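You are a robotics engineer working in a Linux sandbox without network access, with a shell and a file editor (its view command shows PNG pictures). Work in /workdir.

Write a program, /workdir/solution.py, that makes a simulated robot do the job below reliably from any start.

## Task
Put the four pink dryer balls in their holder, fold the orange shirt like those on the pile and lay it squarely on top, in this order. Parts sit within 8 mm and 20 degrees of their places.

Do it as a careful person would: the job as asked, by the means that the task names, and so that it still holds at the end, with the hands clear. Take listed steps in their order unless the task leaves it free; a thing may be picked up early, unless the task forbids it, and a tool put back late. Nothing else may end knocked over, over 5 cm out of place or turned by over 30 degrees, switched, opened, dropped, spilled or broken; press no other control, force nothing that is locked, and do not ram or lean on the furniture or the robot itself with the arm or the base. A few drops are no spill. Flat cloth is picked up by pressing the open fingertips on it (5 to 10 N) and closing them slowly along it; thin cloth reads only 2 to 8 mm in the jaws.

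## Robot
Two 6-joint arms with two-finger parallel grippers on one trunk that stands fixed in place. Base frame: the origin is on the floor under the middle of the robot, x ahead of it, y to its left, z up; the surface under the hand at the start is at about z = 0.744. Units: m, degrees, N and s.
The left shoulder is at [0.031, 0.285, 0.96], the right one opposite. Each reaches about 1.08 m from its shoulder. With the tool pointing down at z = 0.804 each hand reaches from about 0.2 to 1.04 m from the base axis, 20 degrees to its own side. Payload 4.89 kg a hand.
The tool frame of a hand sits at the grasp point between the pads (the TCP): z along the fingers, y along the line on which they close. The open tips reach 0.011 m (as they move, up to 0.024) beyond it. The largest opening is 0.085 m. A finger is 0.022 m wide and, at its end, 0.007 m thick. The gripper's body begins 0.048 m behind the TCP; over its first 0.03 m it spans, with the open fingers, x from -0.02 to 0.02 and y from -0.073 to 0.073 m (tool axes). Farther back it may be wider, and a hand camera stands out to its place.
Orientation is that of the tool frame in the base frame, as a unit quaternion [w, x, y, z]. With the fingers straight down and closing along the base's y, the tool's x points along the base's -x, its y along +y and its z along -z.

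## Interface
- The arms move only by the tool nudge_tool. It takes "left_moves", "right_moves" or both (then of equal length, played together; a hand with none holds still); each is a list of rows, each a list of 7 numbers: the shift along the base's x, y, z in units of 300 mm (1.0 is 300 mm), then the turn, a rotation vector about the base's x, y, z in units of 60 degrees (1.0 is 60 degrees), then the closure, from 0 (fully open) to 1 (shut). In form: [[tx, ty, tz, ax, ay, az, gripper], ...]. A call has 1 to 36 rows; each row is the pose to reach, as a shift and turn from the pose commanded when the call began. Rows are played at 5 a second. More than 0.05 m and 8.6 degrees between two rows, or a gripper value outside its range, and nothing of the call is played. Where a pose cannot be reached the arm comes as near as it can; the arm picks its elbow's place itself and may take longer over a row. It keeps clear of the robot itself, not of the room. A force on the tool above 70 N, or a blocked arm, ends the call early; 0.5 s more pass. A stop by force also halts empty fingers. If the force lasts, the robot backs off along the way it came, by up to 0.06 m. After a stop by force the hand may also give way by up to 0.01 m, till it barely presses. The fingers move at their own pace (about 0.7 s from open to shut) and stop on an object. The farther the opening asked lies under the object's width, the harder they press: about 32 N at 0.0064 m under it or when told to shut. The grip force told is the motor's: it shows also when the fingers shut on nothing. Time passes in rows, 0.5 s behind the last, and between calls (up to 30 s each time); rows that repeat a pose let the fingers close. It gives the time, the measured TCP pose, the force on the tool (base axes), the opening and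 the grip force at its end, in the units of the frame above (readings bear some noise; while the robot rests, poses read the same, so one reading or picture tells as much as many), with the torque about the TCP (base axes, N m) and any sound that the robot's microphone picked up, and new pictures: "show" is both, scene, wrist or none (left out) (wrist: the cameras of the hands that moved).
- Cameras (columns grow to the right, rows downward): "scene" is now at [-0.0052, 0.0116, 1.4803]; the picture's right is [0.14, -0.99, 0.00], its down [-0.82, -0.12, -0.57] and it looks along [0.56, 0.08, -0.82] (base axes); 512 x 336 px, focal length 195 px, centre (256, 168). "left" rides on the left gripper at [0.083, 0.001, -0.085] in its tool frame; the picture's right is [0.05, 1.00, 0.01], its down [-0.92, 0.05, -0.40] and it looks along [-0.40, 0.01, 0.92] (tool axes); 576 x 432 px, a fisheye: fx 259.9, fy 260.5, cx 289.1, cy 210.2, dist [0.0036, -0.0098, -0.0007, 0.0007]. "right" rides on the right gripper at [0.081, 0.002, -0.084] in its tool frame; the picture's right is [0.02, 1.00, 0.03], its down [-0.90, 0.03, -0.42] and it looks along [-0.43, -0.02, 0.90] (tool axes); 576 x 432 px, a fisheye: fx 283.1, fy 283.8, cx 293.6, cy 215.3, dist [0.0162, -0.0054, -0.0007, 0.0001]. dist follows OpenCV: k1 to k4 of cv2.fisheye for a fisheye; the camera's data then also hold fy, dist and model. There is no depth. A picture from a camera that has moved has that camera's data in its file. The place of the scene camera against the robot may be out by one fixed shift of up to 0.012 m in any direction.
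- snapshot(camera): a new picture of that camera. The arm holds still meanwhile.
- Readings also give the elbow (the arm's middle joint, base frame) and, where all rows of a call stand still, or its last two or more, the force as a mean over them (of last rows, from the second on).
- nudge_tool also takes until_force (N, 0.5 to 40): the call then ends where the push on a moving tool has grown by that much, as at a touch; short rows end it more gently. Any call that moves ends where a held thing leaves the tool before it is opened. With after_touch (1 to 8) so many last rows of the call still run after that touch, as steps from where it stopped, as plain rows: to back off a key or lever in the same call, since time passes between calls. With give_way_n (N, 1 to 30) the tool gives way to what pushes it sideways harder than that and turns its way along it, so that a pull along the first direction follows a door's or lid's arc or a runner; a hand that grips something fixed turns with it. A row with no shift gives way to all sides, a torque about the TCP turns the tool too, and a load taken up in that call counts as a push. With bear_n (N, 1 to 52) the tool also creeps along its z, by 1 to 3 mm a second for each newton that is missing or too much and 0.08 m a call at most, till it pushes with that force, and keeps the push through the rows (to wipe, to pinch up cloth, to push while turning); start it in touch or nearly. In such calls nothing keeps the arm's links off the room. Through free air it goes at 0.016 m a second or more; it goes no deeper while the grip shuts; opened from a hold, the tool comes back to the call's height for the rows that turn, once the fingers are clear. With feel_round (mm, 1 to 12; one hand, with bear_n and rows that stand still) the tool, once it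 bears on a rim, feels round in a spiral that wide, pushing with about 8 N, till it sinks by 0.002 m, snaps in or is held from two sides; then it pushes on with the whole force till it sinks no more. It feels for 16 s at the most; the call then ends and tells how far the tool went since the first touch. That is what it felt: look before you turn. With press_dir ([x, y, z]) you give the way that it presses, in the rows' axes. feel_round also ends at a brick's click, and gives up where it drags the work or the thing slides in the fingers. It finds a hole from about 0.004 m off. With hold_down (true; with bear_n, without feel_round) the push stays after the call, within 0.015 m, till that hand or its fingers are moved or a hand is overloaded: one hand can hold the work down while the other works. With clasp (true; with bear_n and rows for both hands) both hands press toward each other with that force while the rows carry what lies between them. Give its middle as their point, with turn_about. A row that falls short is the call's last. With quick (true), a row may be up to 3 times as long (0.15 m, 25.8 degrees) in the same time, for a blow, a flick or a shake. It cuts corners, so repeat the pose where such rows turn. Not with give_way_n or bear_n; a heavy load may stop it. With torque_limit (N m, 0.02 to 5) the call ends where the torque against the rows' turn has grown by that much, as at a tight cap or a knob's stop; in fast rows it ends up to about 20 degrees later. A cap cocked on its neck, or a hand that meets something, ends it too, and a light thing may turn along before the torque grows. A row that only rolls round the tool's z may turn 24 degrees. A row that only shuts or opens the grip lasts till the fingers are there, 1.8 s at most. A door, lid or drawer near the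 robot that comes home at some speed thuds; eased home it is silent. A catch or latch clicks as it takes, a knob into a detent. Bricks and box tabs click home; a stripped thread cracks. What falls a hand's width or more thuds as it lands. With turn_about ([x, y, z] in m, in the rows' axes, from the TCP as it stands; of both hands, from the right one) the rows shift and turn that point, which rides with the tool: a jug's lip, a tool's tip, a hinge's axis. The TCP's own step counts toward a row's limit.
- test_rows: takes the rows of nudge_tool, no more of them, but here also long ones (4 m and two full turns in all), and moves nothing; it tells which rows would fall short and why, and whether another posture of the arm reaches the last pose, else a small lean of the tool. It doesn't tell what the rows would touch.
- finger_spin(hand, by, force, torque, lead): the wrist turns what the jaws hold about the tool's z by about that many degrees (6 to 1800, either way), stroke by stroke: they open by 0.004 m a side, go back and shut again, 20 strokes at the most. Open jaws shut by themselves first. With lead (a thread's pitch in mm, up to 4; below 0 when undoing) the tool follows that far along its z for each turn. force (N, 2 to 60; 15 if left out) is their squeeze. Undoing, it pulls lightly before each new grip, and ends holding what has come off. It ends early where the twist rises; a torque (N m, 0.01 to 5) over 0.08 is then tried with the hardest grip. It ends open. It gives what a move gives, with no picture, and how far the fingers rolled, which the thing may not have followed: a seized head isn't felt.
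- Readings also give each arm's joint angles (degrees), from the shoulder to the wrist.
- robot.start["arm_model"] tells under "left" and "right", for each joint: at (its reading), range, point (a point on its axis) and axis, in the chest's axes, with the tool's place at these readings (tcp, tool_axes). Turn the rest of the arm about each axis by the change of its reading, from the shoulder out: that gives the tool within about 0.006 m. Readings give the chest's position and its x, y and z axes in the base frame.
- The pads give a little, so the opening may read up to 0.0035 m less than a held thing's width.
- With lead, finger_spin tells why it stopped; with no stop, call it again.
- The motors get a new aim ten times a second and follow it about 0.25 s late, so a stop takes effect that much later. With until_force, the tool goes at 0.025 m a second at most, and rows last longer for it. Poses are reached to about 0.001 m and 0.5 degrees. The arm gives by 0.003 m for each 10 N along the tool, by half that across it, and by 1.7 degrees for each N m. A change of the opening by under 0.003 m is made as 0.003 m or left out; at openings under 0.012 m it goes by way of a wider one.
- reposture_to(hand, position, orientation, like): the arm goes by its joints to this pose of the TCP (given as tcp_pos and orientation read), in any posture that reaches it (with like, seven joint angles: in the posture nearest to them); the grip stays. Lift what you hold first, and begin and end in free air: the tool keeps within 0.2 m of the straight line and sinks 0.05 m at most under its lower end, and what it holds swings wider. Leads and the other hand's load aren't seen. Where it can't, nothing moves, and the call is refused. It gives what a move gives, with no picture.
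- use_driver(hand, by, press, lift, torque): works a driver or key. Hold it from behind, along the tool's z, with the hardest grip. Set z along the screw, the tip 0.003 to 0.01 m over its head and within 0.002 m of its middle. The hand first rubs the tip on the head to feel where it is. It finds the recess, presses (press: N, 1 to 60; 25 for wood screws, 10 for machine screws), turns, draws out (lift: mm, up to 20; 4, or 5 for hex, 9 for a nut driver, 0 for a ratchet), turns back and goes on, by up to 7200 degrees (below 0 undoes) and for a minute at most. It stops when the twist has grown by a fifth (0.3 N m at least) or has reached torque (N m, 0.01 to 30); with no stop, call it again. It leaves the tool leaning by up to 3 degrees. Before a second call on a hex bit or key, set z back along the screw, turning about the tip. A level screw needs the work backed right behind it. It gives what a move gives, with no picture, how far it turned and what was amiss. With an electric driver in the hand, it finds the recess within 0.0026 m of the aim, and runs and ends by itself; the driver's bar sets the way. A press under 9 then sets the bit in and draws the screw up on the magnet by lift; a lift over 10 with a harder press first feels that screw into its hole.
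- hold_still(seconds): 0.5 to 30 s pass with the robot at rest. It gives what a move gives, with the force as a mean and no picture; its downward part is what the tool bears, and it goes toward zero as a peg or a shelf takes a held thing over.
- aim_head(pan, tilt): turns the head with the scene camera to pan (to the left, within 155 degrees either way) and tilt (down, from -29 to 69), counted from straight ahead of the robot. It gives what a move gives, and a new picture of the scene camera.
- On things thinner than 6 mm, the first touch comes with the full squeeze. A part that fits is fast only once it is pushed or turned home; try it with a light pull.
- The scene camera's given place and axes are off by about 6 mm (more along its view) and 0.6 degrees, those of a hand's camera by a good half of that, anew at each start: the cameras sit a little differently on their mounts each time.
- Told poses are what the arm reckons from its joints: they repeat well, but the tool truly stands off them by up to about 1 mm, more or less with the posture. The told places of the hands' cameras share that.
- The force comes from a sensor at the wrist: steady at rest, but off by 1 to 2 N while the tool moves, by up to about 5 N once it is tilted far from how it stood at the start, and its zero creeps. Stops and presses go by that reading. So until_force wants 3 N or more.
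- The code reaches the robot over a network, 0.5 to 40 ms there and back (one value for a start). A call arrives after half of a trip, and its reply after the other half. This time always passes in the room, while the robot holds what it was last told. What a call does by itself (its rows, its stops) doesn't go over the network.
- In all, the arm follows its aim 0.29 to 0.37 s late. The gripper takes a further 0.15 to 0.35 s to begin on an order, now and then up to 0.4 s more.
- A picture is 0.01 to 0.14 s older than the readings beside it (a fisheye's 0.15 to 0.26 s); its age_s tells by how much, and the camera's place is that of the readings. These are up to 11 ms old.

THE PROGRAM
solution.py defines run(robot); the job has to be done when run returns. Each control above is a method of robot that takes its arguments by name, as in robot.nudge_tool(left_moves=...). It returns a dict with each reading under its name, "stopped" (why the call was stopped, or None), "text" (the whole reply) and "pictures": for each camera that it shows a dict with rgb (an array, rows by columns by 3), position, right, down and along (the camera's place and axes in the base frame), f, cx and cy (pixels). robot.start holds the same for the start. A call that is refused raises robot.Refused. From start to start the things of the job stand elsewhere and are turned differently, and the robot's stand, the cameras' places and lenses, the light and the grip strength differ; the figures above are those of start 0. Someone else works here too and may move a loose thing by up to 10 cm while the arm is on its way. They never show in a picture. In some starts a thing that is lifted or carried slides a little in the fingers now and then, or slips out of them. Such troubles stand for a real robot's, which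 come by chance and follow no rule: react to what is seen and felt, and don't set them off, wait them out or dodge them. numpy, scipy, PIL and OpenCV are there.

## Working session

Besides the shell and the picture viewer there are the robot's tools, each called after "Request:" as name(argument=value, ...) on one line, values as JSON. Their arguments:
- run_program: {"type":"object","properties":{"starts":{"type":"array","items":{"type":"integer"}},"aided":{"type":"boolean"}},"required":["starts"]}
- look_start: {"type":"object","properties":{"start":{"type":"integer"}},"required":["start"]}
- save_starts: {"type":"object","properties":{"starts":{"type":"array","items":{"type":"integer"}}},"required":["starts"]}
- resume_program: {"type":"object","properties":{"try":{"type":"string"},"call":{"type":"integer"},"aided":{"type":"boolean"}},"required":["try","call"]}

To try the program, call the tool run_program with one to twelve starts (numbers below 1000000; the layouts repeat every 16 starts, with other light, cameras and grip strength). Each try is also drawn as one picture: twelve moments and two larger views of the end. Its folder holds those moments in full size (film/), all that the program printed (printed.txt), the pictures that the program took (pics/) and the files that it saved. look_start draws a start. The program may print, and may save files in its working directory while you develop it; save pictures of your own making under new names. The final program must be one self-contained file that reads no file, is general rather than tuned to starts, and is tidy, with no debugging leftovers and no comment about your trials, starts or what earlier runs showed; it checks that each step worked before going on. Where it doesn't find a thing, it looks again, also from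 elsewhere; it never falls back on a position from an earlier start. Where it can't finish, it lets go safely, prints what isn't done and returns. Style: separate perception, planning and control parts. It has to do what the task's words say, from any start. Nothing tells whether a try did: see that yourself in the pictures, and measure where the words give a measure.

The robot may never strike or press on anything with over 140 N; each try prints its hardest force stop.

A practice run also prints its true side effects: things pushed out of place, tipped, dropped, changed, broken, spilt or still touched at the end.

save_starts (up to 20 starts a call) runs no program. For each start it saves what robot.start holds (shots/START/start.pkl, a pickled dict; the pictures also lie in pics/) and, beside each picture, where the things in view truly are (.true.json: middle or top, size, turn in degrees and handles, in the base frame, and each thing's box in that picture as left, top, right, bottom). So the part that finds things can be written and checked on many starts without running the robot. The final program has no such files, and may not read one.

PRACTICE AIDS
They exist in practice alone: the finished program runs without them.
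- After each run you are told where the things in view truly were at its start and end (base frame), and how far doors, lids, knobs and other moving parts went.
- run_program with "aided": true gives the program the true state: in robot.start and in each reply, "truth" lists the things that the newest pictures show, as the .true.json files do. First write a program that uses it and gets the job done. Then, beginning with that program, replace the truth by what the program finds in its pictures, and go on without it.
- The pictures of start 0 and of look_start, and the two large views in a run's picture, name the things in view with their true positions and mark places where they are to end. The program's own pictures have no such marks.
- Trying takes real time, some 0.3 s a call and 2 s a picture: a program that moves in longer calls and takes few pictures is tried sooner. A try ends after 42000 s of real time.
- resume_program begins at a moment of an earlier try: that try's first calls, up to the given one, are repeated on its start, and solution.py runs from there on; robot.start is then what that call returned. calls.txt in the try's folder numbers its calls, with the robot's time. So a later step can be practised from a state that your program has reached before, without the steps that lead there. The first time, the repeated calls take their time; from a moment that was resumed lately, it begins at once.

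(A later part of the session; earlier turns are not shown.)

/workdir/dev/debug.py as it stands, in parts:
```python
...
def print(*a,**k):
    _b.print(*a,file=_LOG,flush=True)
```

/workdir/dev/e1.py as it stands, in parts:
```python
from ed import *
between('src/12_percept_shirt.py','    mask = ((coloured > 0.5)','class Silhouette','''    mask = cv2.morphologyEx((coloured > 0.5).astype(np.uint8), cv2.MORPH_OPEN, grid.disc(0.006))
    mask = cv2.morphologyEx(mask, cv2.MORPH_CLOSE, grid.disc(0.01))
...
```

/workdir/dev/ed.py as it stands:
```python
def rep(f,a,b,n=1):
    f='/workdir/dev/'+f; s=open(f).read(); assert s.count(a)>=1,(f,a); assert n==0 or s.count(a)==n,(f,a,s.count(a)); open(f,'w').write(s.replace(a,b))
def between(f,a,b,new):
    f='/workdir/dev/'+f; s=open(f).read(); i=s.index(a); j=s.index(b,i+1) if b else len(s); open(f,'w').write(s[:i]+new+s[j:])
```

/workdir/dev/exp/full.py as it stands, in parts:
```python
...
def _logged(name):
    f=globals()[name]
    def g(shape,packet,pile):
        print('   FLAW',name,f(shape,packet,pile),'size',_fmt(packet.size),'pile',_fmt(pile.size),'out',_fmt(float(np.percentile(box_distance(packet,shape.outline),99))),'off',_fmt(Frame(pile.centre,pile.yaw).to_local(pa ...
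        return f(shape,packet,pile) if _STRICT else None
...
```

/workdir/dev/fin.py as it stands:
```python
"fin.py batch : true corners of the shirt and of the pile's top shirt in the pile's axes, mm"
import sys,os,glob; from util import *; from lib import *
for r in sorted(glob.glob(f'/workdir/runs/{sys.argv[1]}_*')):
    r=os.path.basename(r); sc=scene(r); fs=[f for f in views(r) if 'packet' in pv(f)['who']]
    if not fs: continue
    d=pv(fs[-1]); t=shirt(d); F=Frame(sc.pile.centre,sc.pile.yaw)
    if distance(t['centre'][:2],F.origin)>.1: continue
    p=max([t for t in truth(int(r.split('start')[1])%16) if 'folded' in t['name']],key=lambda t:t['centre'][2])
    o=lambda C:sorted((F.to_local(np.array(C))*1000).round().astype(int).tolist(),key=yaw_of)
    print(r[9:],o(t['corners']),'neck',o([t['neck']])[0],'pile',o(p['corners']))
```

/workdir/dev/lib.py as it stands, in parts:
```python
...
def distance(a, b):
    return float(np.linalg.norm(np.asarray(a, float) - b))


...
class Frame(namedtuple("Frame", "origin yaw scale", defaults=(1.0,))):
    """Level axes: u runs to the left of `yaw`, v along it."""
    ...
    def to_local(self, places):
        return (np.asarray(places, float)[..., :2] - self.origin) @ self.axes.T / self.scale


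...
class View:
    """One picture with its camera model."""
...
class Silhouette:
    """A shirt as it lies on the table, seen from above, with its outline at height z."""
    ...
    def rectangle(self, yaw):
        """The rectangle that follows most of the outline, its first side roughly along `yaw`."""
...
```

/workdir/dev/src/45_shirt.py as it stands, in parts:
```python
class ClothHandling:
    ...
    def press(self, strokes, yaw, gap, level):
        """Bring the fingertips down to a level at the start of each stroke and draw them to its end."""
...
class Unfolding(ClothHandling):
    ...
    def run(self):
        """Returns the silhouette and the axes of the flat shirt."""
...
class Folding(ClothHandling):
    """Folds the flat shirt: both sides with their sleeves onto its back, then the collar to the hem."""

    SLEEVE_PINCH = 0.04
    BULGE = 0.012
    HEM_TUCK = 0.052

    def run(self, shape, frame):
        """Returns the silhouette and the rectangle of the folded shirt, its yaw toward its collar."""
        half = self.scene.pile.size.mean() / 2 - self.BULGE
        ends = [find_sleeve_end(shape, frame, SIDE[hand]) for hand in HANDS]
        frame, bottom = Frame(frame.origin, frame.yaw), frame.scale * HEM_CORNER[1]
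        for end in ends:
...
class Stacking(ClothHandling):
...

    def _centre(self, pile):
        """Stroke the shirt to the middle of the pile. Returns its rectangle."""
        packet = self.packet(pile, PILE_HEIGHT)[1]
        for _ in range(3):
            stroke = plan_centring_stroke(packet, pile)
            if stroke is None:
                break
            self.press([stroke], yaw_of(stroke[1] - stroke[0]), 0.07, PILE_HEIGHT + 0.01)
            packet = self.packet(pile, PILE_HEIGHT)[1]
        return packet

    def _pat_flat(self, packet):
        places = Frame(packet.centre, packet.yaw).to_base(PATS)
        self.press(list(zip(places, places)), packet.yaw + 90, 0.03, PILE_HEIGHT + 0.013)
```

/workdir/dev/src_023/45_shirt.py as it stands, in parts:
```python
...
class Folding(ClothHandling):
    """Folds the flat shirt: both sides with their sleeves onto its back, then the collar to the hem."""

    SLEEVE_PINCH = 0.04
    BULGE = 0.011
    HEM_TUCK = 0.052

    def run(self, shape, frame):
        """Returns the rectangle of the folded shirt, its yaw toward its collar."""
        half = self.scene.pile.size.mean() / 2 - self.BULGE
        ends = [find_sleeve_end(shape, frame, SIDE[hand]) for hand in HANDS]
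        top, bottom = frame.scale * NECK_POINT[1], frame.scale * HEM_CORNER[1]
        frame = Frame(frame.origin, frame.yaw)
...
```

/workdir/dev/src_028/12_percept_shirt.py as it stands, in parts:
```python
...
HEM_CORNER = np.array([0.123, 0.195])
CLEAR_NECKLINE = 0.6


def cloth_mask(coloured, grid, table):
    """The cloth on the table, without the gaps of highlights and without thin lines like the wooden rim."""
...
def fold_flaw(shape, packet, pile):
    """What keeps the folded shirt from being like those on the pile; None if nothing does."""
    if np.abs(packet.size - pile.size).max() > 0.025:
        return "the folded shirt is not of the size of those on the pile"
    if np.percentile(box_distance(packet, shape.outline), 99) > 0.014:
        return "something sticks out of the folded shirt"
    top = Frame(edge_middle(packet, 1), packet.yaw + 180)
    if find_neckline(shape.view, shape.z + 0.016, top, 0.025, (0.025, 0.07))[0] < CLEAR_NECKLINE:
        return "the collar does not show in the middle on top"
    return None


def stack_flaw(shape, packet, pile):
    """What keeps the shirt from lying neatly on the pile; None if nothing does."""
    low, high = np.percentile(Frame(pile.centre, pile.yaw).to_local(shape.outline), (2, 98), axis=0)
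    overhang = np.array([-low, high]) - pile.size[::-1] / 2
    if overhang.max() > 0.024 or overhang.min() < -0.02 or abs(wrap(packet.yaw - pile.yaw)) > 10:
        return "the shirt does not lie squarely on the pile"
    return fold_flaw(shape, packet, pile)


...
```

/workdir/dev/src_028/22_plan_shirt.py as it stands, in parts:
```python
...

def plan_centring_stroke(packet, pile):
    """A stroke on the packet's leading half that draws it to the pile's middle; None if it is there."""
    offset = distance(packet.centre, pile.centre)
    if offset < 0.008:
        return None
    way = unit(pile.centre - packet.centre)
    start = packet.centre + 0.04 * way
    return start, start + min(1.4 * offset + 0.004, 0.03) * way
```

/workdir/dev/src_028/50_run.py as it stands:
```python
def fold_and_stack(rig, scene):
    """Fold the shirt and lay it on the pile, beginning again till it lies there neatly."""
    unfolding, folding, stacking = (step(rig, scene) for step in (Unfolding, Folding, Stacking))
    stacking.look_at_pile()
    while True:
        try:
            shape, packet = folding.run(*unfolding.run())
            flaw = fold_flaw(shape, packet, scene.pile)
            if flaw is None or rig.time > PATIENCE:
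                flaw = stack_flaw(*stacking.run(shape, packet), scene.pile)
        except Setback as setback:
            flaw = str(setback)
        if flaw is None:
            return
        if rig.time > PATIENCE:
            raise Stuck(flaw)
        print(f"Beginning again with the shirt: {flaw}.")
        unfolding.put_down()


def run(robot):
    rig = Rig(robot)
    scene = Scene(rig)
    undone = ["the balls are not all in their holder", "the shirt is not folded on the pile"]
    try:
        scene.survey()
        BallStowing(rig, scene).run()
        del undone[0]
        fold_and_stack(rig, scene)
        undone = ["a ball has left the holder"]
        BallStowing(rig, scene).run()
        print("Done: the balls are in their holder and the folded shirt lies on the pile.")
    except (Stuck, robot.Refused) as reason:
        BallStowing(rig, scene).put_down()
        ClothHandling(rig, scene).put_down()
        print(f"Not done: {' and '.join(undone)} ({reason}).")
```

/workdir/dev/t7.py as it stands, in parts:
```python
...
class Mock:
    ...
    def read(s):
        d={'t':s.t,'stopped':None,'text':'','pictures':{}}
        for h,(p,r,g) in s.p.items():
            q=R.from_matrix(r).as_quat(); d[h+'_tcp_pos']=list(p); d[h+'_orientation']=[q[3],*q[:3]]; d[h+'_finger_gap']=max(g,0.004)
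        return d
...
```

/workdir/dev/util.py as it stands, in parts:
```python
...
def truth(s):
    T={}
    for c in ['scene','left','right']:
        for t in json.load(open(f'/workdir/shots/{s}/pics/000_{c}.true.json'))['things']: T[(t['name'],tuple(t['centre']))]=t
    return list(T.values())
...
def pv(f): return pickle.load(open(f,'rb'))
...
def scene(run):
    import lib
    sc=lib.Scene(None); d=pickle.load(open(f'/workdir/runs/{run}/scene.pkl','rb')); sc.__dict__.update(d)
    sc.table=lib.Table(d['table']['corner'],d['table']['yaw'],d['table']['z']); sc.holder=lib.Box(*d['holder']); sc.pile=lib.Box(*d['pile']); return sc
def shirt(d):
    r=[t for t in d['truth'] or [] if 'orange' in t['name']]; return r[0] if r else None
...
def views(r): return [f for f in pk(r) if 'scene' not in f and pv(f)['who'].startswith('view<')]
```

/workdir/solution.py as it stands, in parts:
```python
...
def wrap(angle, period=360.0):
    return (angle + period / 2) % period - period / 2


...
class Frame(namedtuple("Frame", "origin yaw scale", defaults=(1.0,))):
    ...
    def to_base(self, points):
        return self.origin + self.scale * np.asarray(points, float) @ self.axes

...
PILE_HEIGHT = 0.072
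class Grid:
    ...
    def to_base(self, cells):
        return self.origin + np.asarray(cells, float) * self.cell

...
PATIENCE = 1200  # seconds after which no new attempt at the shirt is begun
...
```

View /workdir/pics/m.png

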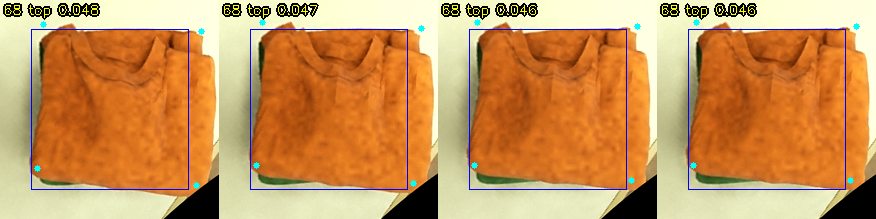

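```bash
cd /workdir/dev; python3 fin.py 028; python3 - <<'E'
from util import *; from lib import *; import os
print([t for t in truth(0) if 'folded' in t['name']][0])
for b in ('024','028'):
  for r in sorted(glob.glob(f'/workdir/runs/{b}_*')):
    r=os.path.basename(r); sc=scene(r); fs=[f for f in views(r) if 'packet' in pv(f)['who']]
    if not fs: continue
    d=pv(fs[-1]); t=shirt(d); F=Frame(sc.pile.centre,sc.pile.yaw)
    if distance(t['centre'][:2],F.origin)>.1: continue
    p=max([t for t in truth(int(r.split('start')[1])%16) if 'folded' in t['name']],key=lambda t:t['centre'][2])
    C=np.sort(F.to_local(np.array(p['corners'])),axis=0); lo,hi=C[:2].mean(0),C[2:].mean(0)
    s=Silhouette(View(d['pic']),sc.table,F.origin,sc.z+.086); R=s.rectangle(F.yaw); L=F.to_local(s.outline); a,b_=np.percentile(L,(2,98),axis=0)
    f=lambda x:(1000*np.array(x)).round().astype(int)
    print(r,'pile',f(lo),f(hi),'true-vis',f(hi-lo-sc.pile.size[::-1]),'| rect-true',f(R.size[::-1]-hi+lo),'ext-true',f(b_-a-hi+lo),'over',f(lo-a),f(b_-hi))
E
```

```text
80 [[-74, -86], [76, -89], [81, 79], [-76, 83]] neck [-13, 76] pile [[-65, -90], [93, -87], [96, 85], [-88, 85]]
82 [[-77, -82], [74, -87], [74, 73], [-80, 88]] neck [0, 73] pile [[-67, -89], [91, -87], [95, 86], [-89, 86]]
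85 [[-78, -77], [69, -91], [75, 67], [-75, 84]] neck [30, 63] pile [[-74, -93], [84, -90], [86, 82], [-98, 82]]
86 [[-72, -88], [88, -68], [71, 68], [-76, 82]] neck [-16, 78] pile [[-67, -89], [92, -85], [95, 87], [-90, 87]]
87 [[-91, -76], [60, -103], [92, 103], [-86, 100]] neck [18, 41] pile [[-67, -89], [91, -87], [94, 86], [-90, 86]]
89 [[-70, -90], [82, -83], [94, 84], [-77, 91]] neck [-6, 66] pile [[-74, -87], [85, -85], [89, 88], [-96, 88]]
90 [[-72, -86], [78, -87], [72, 81], [-75, 77]] neck [5, 71] pile [[-73, -88], [85, -85], [88, 88], [-96, 88]]
91 [[-76, -90], [85, -77], [79, 89], [-74, 85]] neck [-15, 68] pile [[-66, -91], [92, -87], [95, 85], [-89, 85]]
92 [[-105, -77], [65, -105], [85, 37], [-80, 74]] neck [-11, 63] pile [[-69, -90], [90, -86], [92, 86], [-92, 85]]
97 [[-67, -97], [71, -102], [60, 48], [-53, 57]] neck [11, 51] pile [[-66, -88], [92, -84], [94, 89], [-90, 88]]
{'name': 'folded toddler shirt', 'centre': [0.486, -0.468, 0.804], 'corners': [[0.611, -0.456, 0.815], [0.483, -0.341, 0.815], [0.373, -0.455, 0.816], [0.486, -0.591, 0.815]], 'top_z': 0.817, 'box': [67, -69, 272, 152]}
024_start64 pile [-82 -90] [90 84] true-vis [6 7] | rect-true [-2 -4] ext-true [7 5] over [7 4] [0 1]
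024_start67 pile [-81 -89] [91 85] true-vis [ 1 -1] | rect-true [17  7] ext-true [30  9] over [18 -2] [11 11]
024_start68 pile [-77 -84] [94 90] true-vis [-1 -2] | rect-true [17  4] ext-true [25 12] over [39 12] [-14   0]
024_start70 pile [-83 -85] [89 90] true-vis [3 1] | rect-true [ -3 -10] ext-true [ 8 -1] over [ 3 -3] [5 2]
024_start71 pile [-81 -84] [91 90] true-vis [8 6] | rect-true [-21  -9] ext-true [-13  -1] over [-1  6] [-13  -6]
024_start72 pile [-80 -91] [91 83] true-vis [4 2] | rect-true [13  4] ext-true [21  9] over [18 -6] [ 3 15]
024_start76 pile [-84 -88] [88 86] true-vis [3 0] | rect-true [-10  -5] ext-true [-3  2] over [-10   0] [7 2]
024_start77 pile [-77 -87] [94 87] true-vis [5 4] | rect-true [-15   0] ext-true [-12   2] over [5 0] [-17   2]
024_start79 pile [-84 -86] [87 89] true-vis [5 5] | rect-true [-5 -6] ext-true [ 4 -4] over [-1  2] [ 5 -6]
024_start81 pile [-81 -88] [90 86] true-vis [5 6] | rect-true [-22 -20] ext-true [-17 -14] over [-12 -22] [-5  8]
028_start80 pile [-77 -89] [95 85] true-vis [4 3] | rect-true [-6 -4] ext-true [0 3] over [14  0] [-15   3]
028_start82 pile [-78 -88] [93 86] true-vis [8 9] | rect-true [-13  -9] ext-true [-9 -7] over [ 6 -2] [-15  -4]
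028_start85 pile [-86 -91] [85 82] true-vis [6 4] | rect-true [ -7 -14] ext-true [ 2 -1] over [-10  -4] [12  3]
028_start86 pile [-78 -87] [93 87] true-vis [2 0] | rect-true [ 2 -9] ext-true [14  0] over [21  3] [-7 -3]
028_start87 pile [-78 -88] [93 86] true-vis [2 0] | rect-true [ 5 26] ext-true [18 37] over [22 18] [-4 20]
028_start89 pile [-85 -86] [87 88] true-vis [5 3] | rect-true [6 4] ext-true [12  8] over [6 7] [6 1]
028_start90 pile [-85 -86] [87 88] true-vis [6 4] | rect-true [-13 -10] ext-true [-6 -6] over [-10   4] [  4 -10]
028_start91 pile [-78 -89] [93 85] true-vis [ 0 -1] | rect-true [-2  4] ext-true [ 5 11] over [12  6] [-7  5]
028_start92 pile [-80 -88] [91 86] true-vis [6 4] | rect-true [ 4 -9] ext-true [13  9] over [22 19] [ -8 -10]
028_start97 pile [-78 -86] [93 89] true-vis [4 3] | rect-true [-19  -5] ext-true [-12   4] over [ 4 22] [-17 -18]
```

```bash
cd /workdir/dev; python3 - <<'E'
import glob,re
for b in ('024','028'):
  for r in sorted(glob.glob(f'/workdir/runs/{b}_*')):
    L=[l for l in open(r+'/log.txt') if re.match(r'\[\d+\] (scoop<_carry|_carry|_pull)',l)]
    out=[]
    for l in L:
        g=[x for x in re.findall(r' g([\d.]+)',l) if float(x)<15]
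        if g: out.append(('P' +('!' if 'STOP' in l else '') if '_pull' in l else 'S' if 'scoop' in l else '')+'/'.join(g))
    print(r[-11:],*out)
E
```

```text
024_start64 S6.5/5.5 6.5/5.5 P!6.5/5.5 6.5/5.5 6.5/5.3 6.5/5.5
024_start67 S6.5/5.4 6.5/5.1 P!6.5/5.1 6.5/5.1 6.5/5.1
024_start68 S5.7/6.7 5.3/6.7 P5.3/6.7 5.3/6.3 5.3/6.3
024_start70 S6.3/7.7 6.3/7.3 P!6.3/7.3 6.3/7.3 6.3/7.3 6.3/7.3
024_start71 S8.0/7.3 8.0/7.3 P!8.0/7.3 8.0/7.3 8.0/7.3
024_start72 S6.7/6.4 6.7/6.1 P!6.7/6.4 6.7/6.1 6.7/6.1 6.7/6.1
024_start74
024_start76 S7.3/6.7 7.3/6.5 P7.3/6.5 7.3/6.5 7.3/6.5
024_start77 S6.8/7.7 6.4/7.7 P6.4/7.7 6.4/7.3 6.4/7.3 6.4/7.3
024_start79 S4.8/6.8 4.4/6.8 P4.4/6.8 4.4/6.8 4.4/6.8
024_start81 S6.5/7.7 6.5/7.7 P!6.5/7.7 6.5/7.7 6.5/7.1 S7.1 6.5 6.5 6.5 4.7
024_start97
028_start80 S6.8/5.9 6.8/4.8 P!6.8/4.8 6.8/4.8 6.8/4.8 6.8/4.4
028_start82 S7.7/8.0 7.2/8.0 P!7.2/8.0 7.2/8.0 6.7/8.0
028_start84
028_start85 S5.4/8.2 5.4/7.5 P!5.4/8.2 5.4/7.5 5.4/7.5
028_start86 S4.3/6.8 4.0/6.8 P!4.0/6.8 4.0/6.8 4.0/6.8
028_start87 S3.5/5.1 3.5/5.1 P3.5/5.1 3.5/5.1 3.5/4.8
028_start89 S7.2/4.8 7.2/4.8 P!7.2/4.8 7.2/4.8 6.9/4.8
028_start90 S6.0/6.7 6.0/6.7 P!6.0/6.7 5.3/6.7 5.3/6.5
028_start91 S8.2/8.5 8.2/8.2 P8.2/8.2 8.2/8.2 7.5/8.2
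028_start92 S6.7/6.4 6.4/6.4 P6.4/6.4 4.3/6.1 4.3/6.1
028_start94
028_start97 S6.8/7.3 6.5/7.3 P!6.8/7.3 6.5/7.3 6.5/6.8 S3.6 3.6 3.6 3.6 3.6
```

```bash
cd /workdir/dev; python3 - <<'E'
from ed import *
rep('src/45_shirt.py','BULGE = 0.012','BULGE = 0.011')
between('src/22_plan_shirt.py','def plan_centring_stroke',None,'''def plan_centring_stroke(packet, pile):
    """A stroke on the packet's leading side that draws it sideways to the pile's middle; None if it is there."""
    frame = Frame(pile.centre, pile.yaw)
    u, v = frame.to_local(packet.centre)
    if abs(u) < 0.009:
        return None
    reach = np.array([0.04, 0.04 + min(1.4 * abs(u) + 0.004, 0.03)])
    return frame.to_base(np.c_[u - np.sign(u) * reach, [v - 0.01] * 2])


''')
between('src/45_shirt.py','    def _centre','    def _pat_flat','''    def _centre(self, pile):
        """Stroke the shirt to the middle of the pile. Returns its rectangle."""
        packet = self.packet(pile, PILE_HEIGHT)[1]
        for _ in range(2):
            stroke = plan_centring_stroke(packet, pile)
            if stroke is None:
                break
            self.press([stroke], pile.yaw + 90, 0.07, PILE_HEIGHT + 0.01)
            packet = self.packet(pile, PILE_HEIGHT)[1]
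        return packet

''')
between('src/12_percept_shirt.py','def stack_flaw','        return "the shirt does not lie squarely','''def stack_flaw(shape, packet, pile, spare):
    """What keeps the shirt from lying neatly on the pile, with so much to `spare`; None if nothing does."""
    low, high = np.percentile(Frame(pile.centre, pile.yaw).to_local(shape.outline), (2, 98), axis=0)
    overhang = np.array([-low, high]) - pile.size[::-1] / 2 - PILE_ROUNDING
    if np.abs(overhang).max() > NEAT_WITHIN - spare or abs(wrap(packet.yaw - pile.yaw)) > 10:
''')
rep('src/12_percept_shirt.py','pile.size).max() > 0.025:','pile.size).max() > NEAT_WITHIN:')
rep('src/12_percept_shirt.py','CLEAR_NECKLINE = 0.6\n','CLEAR_NECKLINE = 0.6\nNEAT_WITHIN = 0.025\nPILE_ROUNDING = 0.002  # how far the rounded sides of the pile bulge beyond its fitted rectangle\n')
rep('src/50_run.py','''                flaw = stack_flaw(*stacking.run(shape, packet), scene.pile)
''','''                spare = 0.007 if rig.time < 0.6 * PATIENCE else 0.0
                flaw = stack_flaw(*stacking.run(shape, packet), scene.pile, spare)
''')
rep('src/50_run.py','"the shirt is not folded on the pile"','"the shirt does not lie neatly folded on the pile"')
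rep('exp/full.py','def g(shape,packet,pile):','def g(shape,packet,pile,*a):')
rep('exp/full.py','f(shape,packet,pile)','f(shape,packet,pile,*a)',2)
E
cat > lint.py <<'E'
import ast,re,collections
s=open('/workdir/solution.py').read(); T=ast.parse(s); W=collections.Counter(re.findall(r'\w+',s))
for n in ast.walk(T):
    if isinstance(n,(ast.FunctionDef,ast.ClassDef)) and W[n.name]<2 and not n.name.startswith('__'): print('unused def',n.name)
    if isinstance(n,ast.alias) and W[n.asname or n.name]<2: print('unused import',n.name)
    if isinstance(n,ast.Attribute) and isinstance(n.ctx,ast.Store) and not any(isinstance(m,ast.Attribute) and m.attr==n.attr and isinstance(m.ctx,ast.Load) for m in ast.walk(T)): print('unused attr',n.attr)
    if isinstance(n,ast.FunctionDef):
        loads={m.id for m in ast.walk(n) if isinstance(m,ast.Name) and isinstance(m.ctx,ast.Load)}
        for x in {m.id for m in ast.walk(n) if isinstance(m,ast.Name) and isinstance(m.ctx,ast.Store)}|{a.arg for a in n.args.args}:
            if x not in loads and x not in('_','self'): print('unused local',n.name,x)
for w,c in W.items():
    if w.isupper() and len(w)>2 and c<2: print('unused const',w)
import builtins
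defs={n.name for n in ast.walk(T) if isinstance(n,(ast.FunctionDef,ast.ClassDef))}|{n.id for n in ast.walk(T) if isinstance(n,ast.Name) and isinstance(n.ctx,ast.Store)}|{n.arg for n in ast.walk(T) if isinstance(n,ast.arg)}|{n.asname or n.name for n in ast.walk(T) if isinstance(n,ast.alias)}|set(dir(builtins))
print('undefined',{n.id for n in ast.walk(T) if isinstance(n,ast.Name)}-defs)
L=s.split('\n')
for i,l in enumerate(L):
    if len(l)>120: print(i+1,len(l),l)
    if re.match(r'(def|class) ',l) and L[i-2:i]!=['',''] and not L[i-1].startswith(('#','@')): print('blank lines',i+1,l)
    if l and L[i-3:i]==['','','']: print('3 blanks',i+1)
E
python3 build.py final; python3 lint.py; time python3 t7.py 2>&1 | tail -40
```

```text
unused def rays
unused const TCP
unused const MORPH_ELLIPSE
unused const COLOR_RGB2HSV
unused const RETR_EXTERNAL
unused const CHAIN_APPROX_NONE
unused const MORPH_BLACKHAT
undefined {'reason', 'setback'}
551 123         on_sleeve = (shape.depth(lines - 0.012 * frame.axes[1]) > 0.004) & (shape.depth(lines - 0.035 * frame.axes[1]) > 0)
1237 123         lift = grip_pose(hand, collar_grip(hand, box, target, -0.03), Frame(place, box.yaw), table.z, FULL_GAP, ground, 48)
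1655 121         rig.move(Leg({hand: Pose(goal + 0.02 * UP)}, SLOW), Leg({hand: Pose(goal + 0.02 * UP - 0.11 * grasp.rot[:, 2])}))
1861 121                 sightings = (find_heap(view, Grid((0.65, 0.0), 1.0, 0.004), scene.z) for view in scene.overview(lookout))
1975 128         self.move(*[Leg(there(half, v, height)) for v, height in ((-0.33, 0.44), (-0.28, 0.375), (-0.14, 0.32), (0.12, 0.045))],
0
1
2
3
4
5
6
     _fold_in_half<run {'W': (-0.024, 3, 4)}
     view<packet {'W': (-0.024, 0, 15)}
7
     _fold_in_half<run {'W': (-0.023, 3, 4)}
     view<packet {'W': (-0.023, 0, 15)}
8
9
10
11
12
13
14
15
     scoop<_carry {'right': (0.014, 1, 2, [0.82, 0.3, 0.77], [0.8, 149.42, 12.64, 47.03])}
     scoop<_carry {'right': (0.014, 0, 2, [0.82, 0.3, 0.77], [0.8, 149.42, 12.64, 47.03])}
     _carry<run {'right': (0.013, 0, 17, [0.82, 0.31, 0.78], [0.8, 151.49, 13.76, 47.34])}
real	1m40.486s
user	1m39.027s
sys	0m2.011s
```

```bash
cd /workdir/dev && python3 lint.py | head -60; wc -l src/*.py; grep -n "def rays" -A14 src/10_percept.py; awk 'length>120 {print FILENAME": "FNR": "$0}' src/*.py
```

```text
unused def rays
unused const TCP
unused const MORPH_ELLIPSE
unused const COLOR_RGB2HSV
unused const RETR_EXTERNAL
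unused const CHAIN_APPROX_NONE
unused const MORPH_BLACKHAT
undefined {'setback', 'reason'}
551 123         on_sleeve = (shape.depth(lines - 0.012 * frame.axes[1]) > 0.004) & (shape.depth(lines - 0.035 * frame.axes[1]) > 0)
1237 123         lift = grip_pose(hand, collar_grip(hand, box, target, -0.03), Frame(place, box.yaw), table.z, FULL_GAP, ground, 48)
1655 121         rig.move(Leg({hand: Pose(goal + 0.02 * UP)}, SLOW), Leg({hand: Pose(goal + 0.02 * UP - 0.11 * grasp.rot[:, 2])}))
1861 121                 sightings = (find_heap(view, Grid((0.65, 0.0), 1.0, 0.004), scene.z) for view in scene.overview(lookout))
1975 128         self.move(*[Leg(there(half, v, height)) for v, height in ((-0.33, 0.44), (-0.28, 0.375), (-0.14, 0.32), (0.12, 0.045))],
   142 src/00_head.py
   242 src/10_percept.py
   266 src/12_percept_shirt.py
   190 src/20_plan.py
   415 src/22_plan_shirt.py
   157 src/30_control.py
   282 src/40_job.py
   447 src/45_shirt.py
    37 src/50_run.py
  2178 total
82:    def rays(self, pixels):
83-        plane = (np.asarray(pixels, float) - self.middle) / self.focal
84-        radius = np.linalg.norm(plane, axis=-1) + 1e-12
85-        angle = radius if self.fisheye else np.arctan(radius)
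86-        if self.fisheye:
87-            for _ in range(6):
88-                angle = angle + radius - self._bend(angle)
89-        across = plane * (np.sin(angle) / radius)[..., None]
90-        return np.concatenate([across, np.cos(angle)[..., None]], -1) @ self.axes
91-
92-    def colour(self, name):
93-        low, high, saturation, value = COLOURS[name]
94-        hue, sat, val = cv2.split(self.hsv)
95-        found = (hue >= low) & (hue <= high) & (sat >= saturation) & (val >= value)
96-        if name == "orange":
src/12_percept_shirt.py: 167:         on_sleeve = (shape.depth(lines - 0.012 * frame.axes[1]) > 0.004) & (shape.depth(lines - 0.035 * frame.axes[1]) > 0)
src/22_plan_shirt.py: 397:         lift = grip_pose(hand, collar_grip(hand, box, target, -0.03), Frame(place, box.yaw), table.z, FULL_GAP, ground, 48)
src/40_job.py: 243:         rig.move(Leg({hand: Pose(goal + 0.02 * UP)}, SLOW), Leg({hand: Pose(goal + 0.02 * UP - 0.11 * grasp.rot[:, 2])}))
src/45_shirt.py: 167:                 sightings = (find_heap(view, Grid((0.65, 0.0), 1.0, 0.004), scene.z) for view in scene.overview(lookout))
src/45_shirt.py: 281:         self.move(*[Leg(there(half, v, height)) for v, height in ((-0.33, 0.44), (-0.28, 0.375), (-0.14, 0.32), (0.12, 0.045))],
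```

```bash
cd /workdir/dev && cat src/00_head.py src/10_percept.py
```

```text
"""Put four dryer balls in their holder, then unfold, fold and stack a toddler shirt.

The file has five parts: geometry, perception, planning, control and the job itself.
Lengths are in metres, angles in degrees, places in the robot's base frame.
"""
import re
from collections import namedtuple
from itertools import islice, permutations, product

import cv2
import numpy as np
from scipy.interpolate import interp1d
from scipy.ndimage import map_coordinates
from scipy.optimize import least_squares
from scipy.spatial.distance import cdist
from scipy.spatial.transform import Rotation

HANDS = ("left", "right")
SIDE = {"left": 1.0, "right": -1.0}
OTHER = {"left": "right", "right": "left"}
NOMINAL_TABLE_Z = 0.744
FULL_GAP = 0.085
FINGER_WIDTH = 0.022
FINGER_THICKNESS = 0.007
UP = np.array([0.0, 0.0, 1.0])


class Stuck(Exception):
    """A step of the job cannot be completed."""


class Setback(Stuck):
    """A step with the shirt went wrong in a way that a new attempt can mend."""


# ======================================================================================
# Geometry
# ======================================================================================

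Pose = namedtuple("Pose", "pos rot gap", defaults=(None, None, None))
Box = namedtuple("Box", "centre size yaw")


def unit(vector):
    vector = np.asarray(vector, float)
    return vector / (np.linalg.norm(vector) + 1e-12)


def distance(a, b):
    return float(np.linalg.norm(np.asarray(a, float) - b))


def heading(yaw):
    return np.array([np.cos(np.radians(yaw)), np.sin(np.radians(yaw))])


def yaw_of(vector):
    return float(np.degrees(np.arctan2(vector[1], vector[0])))


def wrap(angle, period=360.0):
    return (angle + period / 2) % period - period / 2


def left_of(vector):
    return np.array([-vector[1], vector[0]])


def mirrored(half):
    """A symmetric outline from the corners of its one half."""
    half = np.array(half, float)
    return np.vstack([half, half[::-1] * [-1, 1]])


def along(corners, step):
    """Evenly spread places on the line through some corners."""
    corners = np.asarray(corners, float)
    return np.vstack([np.linspace(a, b, int(distance(a, b) / step) + 1, endpoint=False)
                      for a, b in zip(corners, corners[1:])] + [corners[-1:]])


def at(point, z):
    return np.array([point[0], point[1], z], float)


def turn(axis, angle):
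    return cv2.Rodrigues(unit(axis) * np.radians(angle))[0]


def turn_between(start, end):
    """Rotation vector, in degrees and base axes, that takes one orientation to another."""
    return Rotation.from_matrix(end @ start.T).as_rotvec(degrees=True)


def halfway(a, b):
    angles = turn_between(a.rot, b.rot)
    return Pose((a.pos + b.pos) / 2, turn(angles, np.linalg.norm(angles) / 2) @ a.rot)


def tool_axes(yaw, lean=0.0, roll=0.0):
    """Fingers down and closing across `yaw`, the camera on the side away from `yaw`.

    `lean` swings the fingertips toward `yaw`, `roll` swings them to the left of it.
    """
    return (turn(UP, yaw) @ turn([1, 0, 0], roll) @ turn([0, 1, 0], -lean)
            @ np.diag([-1.0, 1.0, -1.0]))


class Frame(namedtuple("Frame", "origin yaw scale", defaults=(1.0,))):
    """Level axes: u runs to the left of `yaw`, v along it."""

    @property
    def axes(self):
        return np.array([left_of(heading(self.yaw)), heading(self.yaw)])

    def to_base(self, points):
        return self.origin + self.scale * np.asarray(points, float) @ self.axes

    def to_local(self, places):
        return (np.asarray(places, float)[..., :2] - self.origin) @ self.axes.T / self.scale


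def box_distance(box, places):
    """Distance of places from a box's footprint, negative inside."""
    beyond = np.abs(Frame(box.centre, box.yaw).to_local(places))[..., ::-1] - box.size / 2
    return np.linalg.norm(np.maximum(beyond, 0), axis=-1) + np.minimum(beyond.max(-1), 0)


def edge_middle(box, end):
    """The middle of the edge that a box's yaw points to (end 1) or away from (end -1)."""
    return box.centre + end * box.size[0] / 2 * heading(box.yaw)


def advanced(box, by):
    return box._replace(centre=box.centre + by * heading(box.yaw))


def tip_reach(gap):
    """How far the fingertips stand beyond the TCP; they swing forward as they close."""
    return float(np.sqrt(0.057 ** 2 - (gap / 2 - 0.005) ** 2)) - 0.0325


# ======================================================================================
# Perception
# ======================================================================================

# hue from, hue to, least saturation, least value
COLOURS = {
    "pink": (295, 356, 0.33, 0.10),
    "teal": (150, 200, 0.42, 0.05),
    "orange": (0, 48, 0.34, 0.07),
    "green": (70, 150, 0.25, 0.08),
}
BALL_RADIUS = 0.025
HOLDER_HEIGHT = 0.026
PILE_HEIGHT = 0.072


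class Grid:
    """A square, level raster of the table: columns run along x and rows along y."""

    def __init__(self, centre, half, cell):
        self.cell = cell
        self.count = int(round(2 * half / cell))
        self.origin = np.asarray(centre[:2], float) - half

    def places(self):
        steps = np.arange(self.count)
        return self.to_base(np.stack(np.meshgrid(steps, steps), -1))

    def to_base(self, cells):
        return self.origin + np.asarray(cells, float) * self.cell

    def to_cells(self, places):
        return (np.asarray(places, float) - self.origin) / self.cell

    def sample(self, image, places):
        cells = np.clip(np.round(self.to_cells(places)).astype(int), 0, self.count - 1)
        return image[cells[..., 1], cells[..., 0]]

    def disc(self, diameter):
        size = int(diameter / self.cell) | 1
        return cv2.getStructuringElement(cv2.MORPH_ELLIPSE, (size, size))


class View:
    """One picture with its camera model."""

    def __init__(self, picture):
        self.rgb = np.ascontiguousarray(picture["rgb"], np.uint8)
        self.pos = np.array(picture["position"], float)
        self.axes = np.array([picture["right"], picture["down"], picture["along"]], float)
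        self.focal = np.array([picture["f"], picture.get("fy", picture["f"])], float)
        self.middle = np.array([picture["cx"], picture["cy"]], float)
        self.fisheye = picture.get("model") == "fisheye"
        self.dist = np.array(picture["dist"], float) if self.fisheye else None
        self.hsv = cv2.cvtColor(self._balanced(), cv2.COLOR_RGB2HSV)
        self.light = np.log(self.rgb.sum(2, dtype=np.float32) + 20)

    def _balanced(self):
        """The picture with its colour cast removed; pale, bright surfaces count as white."""
        image = cv2.GaussianBlur(self.rgb, (0, 0), 0.7).astype(np.float32) / 255
        pixels = image[::4, ::4].reshape(-1, 3)
        top = pixels.max(1)
        pale = pixels[(top > 0.5 * np.percentile(top, 95)) & (pixels.min(1) > 0.58 * top)]
        if len(pale) > 200:
            cast = np.median(pale / pale.mean(1, keepdims=True), axis=0)
            image = image / cast.astype(np.float32)
        return image

    def _bend(self, angle):
        k, square = self.dist, angle * angle
        return angle * (1 + square * (k[0] + square * (k[1] + square * (k[2] + square * k[3]))))

    def project(self, points):
        local = (np.asarray(points, float) - self.pos) @ self.axes.T
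        if self.fisheye:
            radius = np.hypot(local[..., 0], local[..., 1]) + 1e-12
            scale = self._bend(np.minimum(np.arctan2(radius, local[..., 2]), 1.6)) / radius
        else:
            scale = 1 / np.maximum(local[..., 2], 1e-3)
        return local[..., :2] * scale[..., None] * self.focal + self.middle

    def rays(self, pixels):
        plane = (np.asarray(pixels, float) - self.middle) / self.focal
        radius = np.linalg.norm(plane, axis=-1) + 1e-12
        angle = radius if self.fisheye else np.arctan(radius)
        if self.fisheye:
            for _ in range(6):
                angle = angle + radius - self._bend(angle)
        across = plane * (np.sin(angle) / radius)[..., None]
        return np.concatenate([across, np.cos(angle)[..., None]], -1) @ self.axes

    def colour(self, name):
        low, high, saturation, value = COLOURS[name]
        hue, sat, val = cv2.split(self.hsv)
        found = (hue >= low) & (hue <= high) & (sat >= saturation) & (val >= value)
        if name == "orange":
            found &= sat >= np.interp(val, (0.3, 0.5, 0.8, 0.92), (0.56, 0.44, 0.42, saturation))
            found |= (self.rgb[..., 0] > 248) & (hue > 15) & (hue < 66) & (sat > 0.27)
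            found &= cv2.dilate((found & (sat > 0.46)).astype(np.uint8), np.ones((21, 21))) > 0
        return found.astype(np.float32)

    def sample(self, image, places, z):
        """`image` as it falls on a raster of places at height z."""
        pixels = self.project(np.dstack([places, np.full(places.shape[:2], z)]))
        return cv2.remap(image, pixels.astype(np.float32), None, cv2.INTER_LINEAR)

    def from_above(self, image, grid, z):
        return self.sample(image, grid.places(), z)


def outlines(mask):
    """Outer outlines of a mask's blobs, the largest first."""
    found, _ = cv2.findContours(mask.astype(np.uint8), cv2.RETR_EXTERNAL, cv2.CHAIN_APPROX_NONE)
    return sorted(found, key=cv2.contourArea, reverse=True)


def find_balls(view, grid, table_z):
    """Middles of the pink balls."""
    mask = view.from_above(view.colour("pink"), grid, table_z + BALL_RADIUS)
    disc = grid.disc(1.7 * BALL_RADIUS).astype(np.float32)
    filled = cv2.filter2D(mask, -1, disc / disc.sum())
    score = cv2.GaussianBlur(filled, (0, 0), 0.005 / grid.cell)
    places, balls = grid.places(), []
    while score.max() > 0.45 and len(balls) < 8:
        peak = places[np.unravel_index(score.argmax(), score.shape)]
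        away = np.linalg.norm(places - peak, axis=-1)
        weight = mask * (away < 1.15 * BALL_RADIUS)
        balls.append((places * weight[..., None]).sum((0, 1)) / weight.sum())
        score[away < 1.6 * BALL_RADIUS] = 0
    return balls


def find_block(view, grid, silhouette, levels, sides):
    """Footprint of an upright, square block: what its silhouette covers on all `levels`."""
    silhouette = cv2.medianBlur(silhouette, 3)
    footprint = np.ones((grid.count, grid.count), np.uint8)
    for z in levels:
        mask = (view.from_above(silhouette, grid, z) > 0.5).astype(np.uint8)
        mask = cv2.morphologyEx(mask, cv2.MORPH_CLOSE, grid.disc(0.012))
        hulls = np.zeros_like(mask)
        for outline in outlines(mask)[:6]:
            cv2.fillConvexPoly(hulls, cv2.convexHull(outline), 1)
        footprint &= hulls
    for outline in outlines(footprint):
        centre, size, yaw = cv2.minAreaRect(outline)
        full = cv2.contourArea(outline) > 0.8 * size[0] * size[1]
        size = (np.array(size) + 0.5) * grid.cell
        if full and sides[0] < size.min() and size.max() < min(sides[1], 1.25 * size.min()):
            return Box(grid.to_base(centre), size, yaw)
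    return None


def find_holder(view, grid, table_z):
    """The teal holder; the deep shade round balls in its cells belongs to it."""
    teal = view.colour("teal")
    _, labels = cv2.connectedComponents(((view.hsv[..., 2] < 0.16) & (teal == 0)).astype(np.uint8))
    fingers = np.isin(labels, np.append(labels[-1], 0))
    shade = cv2.dilate(cv2.medianBlur(teal, 3), np.ones((25, 25))) * ~fingers
    return find_block(view, grid, np.maximum(teal, shade), (table_z + 0.002, table_z + HOLDER_HEIGHT),
                      (0.095, 0.16))


def find_pile(view, grid, table_z):
    """The top shirt of the pile."""
    levels = (table_z + PILE_HEIGHT - 0.016, table_z + PILE_HEIGHT - 0.004)
    return find_block(view, grid, view.colour("green"), levels, (0.14, 0.24))


class Table:
    """The table's top: a corner at its near left, its height and the way it is turned."""

    LENGTH = 1.38
    DEPTH = 0.72

    def __init__(self, corner, yaw, z):
        self.corner, self.yaw, self.z = corner, yaw, z
        self.inward = heading(yaw)
        self.rightward = -left_of(self.inward)

    def depth_of(self, places):
        return (np.asarray(places)[..., :2] - self.corner) @ self.inward

    def margin(self, places):
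        """How far places lie inside the top's edges."""
        deep = self.depth_of(places)
        aside = (np.asarray(places)[..., :2] - self.corner) @ self.rightward
        return np.minimum(np.minimum(deep, self.DEPTH - deep), np.minimum(aside, self.LENGTH - aside))


def find_table(views, table_z, things):
    """The near and left edges: the strongest dark-to-bright lines outside the things on it."""
    grid = Grid(np.mean(things, axis=0), 1.1, 0.004)
    slopes = np.zeros((grid.count, grid.count, 2), np.float32)
    for view in views:
        plain = view.from_above(view.rgb.min(2).astype(np.float32), grid, table_z)
        light = cv2.GaussianBlur(np.log(plain + 25), (0, 0), 1.0)
        slope = np.dstack([cv2.Sobel(light, cv2.CV_32F, 1, 0), cv2.Sobel(light, cv2.CV_32F, 0, 1)])
        slopes += slope / np.maximum(np.linalg.norm(slope, axis=-1, keepdims=True), 1.2)

    def strongest(anchor, inward, offsets, span):
        places = anchor + offsets[:, None, None] * inward + span[None, :, None] * left_of(inward)
        slope = grid.sample(slopes, places)
        score = np.maximum(slope @ inward - 3 * np.abs(slope @ left_of(inward)), 0).mean(1)
        return score.max(), anchor + offsets[score.argmax()] * inward

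    middle, near = np.mean(things, axis=0), []
    for yaw in np.arange(-45, 45.1, 0.5):
        first = ((things - middle) @ heading(yaw)).min()
        near.append((*strongest(middle, heading(yaw), first - np.arange(0.02, 0.4, 0.004),
                                np.arange(-0.5, 0.7, 0.015)), yaw))
    near_score, on_near, yaw = max(near, key=lambda line: line[0])
    rightward = -left_of(heading(yaw))
    first = ((things - middle) @ rightward).min()
    left_score, corner = strongest(on_near, rightward, first - np.arange(0.1, 0.65, 0.004),
                                   np.arange(0.02, 0.6, 0.01))
    return Table(corner, yaw, table_z) if min(near_score, left_score) > 0.15 else None


def find_heap(view, grid, table_z):
    """Middle of the orange shirt, however it lies."""
    bright = view.colour("orange") * (view.hsv[..., 1] > 0.58) * (view.hsv[..., 2] > 0.3)
    mask = (view.from_above(bright, grid, table_z + 0.03) > 0.5).astype(np.uint8)
    mask = cv2.morphologyEx(mask, cv2.MORPH_CLOSE, grid.disc(0.02))
    mask = cv2.morphologyEx(mask, cv2.MORPH_OPEN, grid.disc(0.06))
    pale = view.from_above((view.hsv[..., 1] < 0.3).astype(np.float32), grid, table_z + 0.03)
    for outline in outlines(mask):
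        blob = cv2.drawContours(np.zeros_like(mask), [outline], -1, 1, -1)
        around = cv2.dilate(blob, grid.disc(0.1)) > cv2.dilate(blob, grid.disc(0.04))
        if 0.01 < blob.sum() * grid.cell ** 2 < 0.2 and pale[around].mean() > 0.55:
            return grid.places()[blob > 0].mean(0)
    return None


def holder_in_place(view, holder, table_z):
    """Whether the part of the holder that a close view shows lies where it is expected."""
    grid = Grid(holder.centre, 0.2, 0.002)
    seen = grid.places()[view.from_above(view.colour("teal"), grid, table_z + HOLDER_HEIGHT) > 0.5]
    foot = view.pos[:2] + (seen - view.pos[:2]) * (view.pos[2] - table_z) / (view.pos[2] - table_z - HOLDER_HEIGHT)
    outside = np.minimum(box_distance(holder, seen), box_distance(holder, foot))
    return len(seen) > 300 and np.mean(outside > 0.008) < 0.04
```

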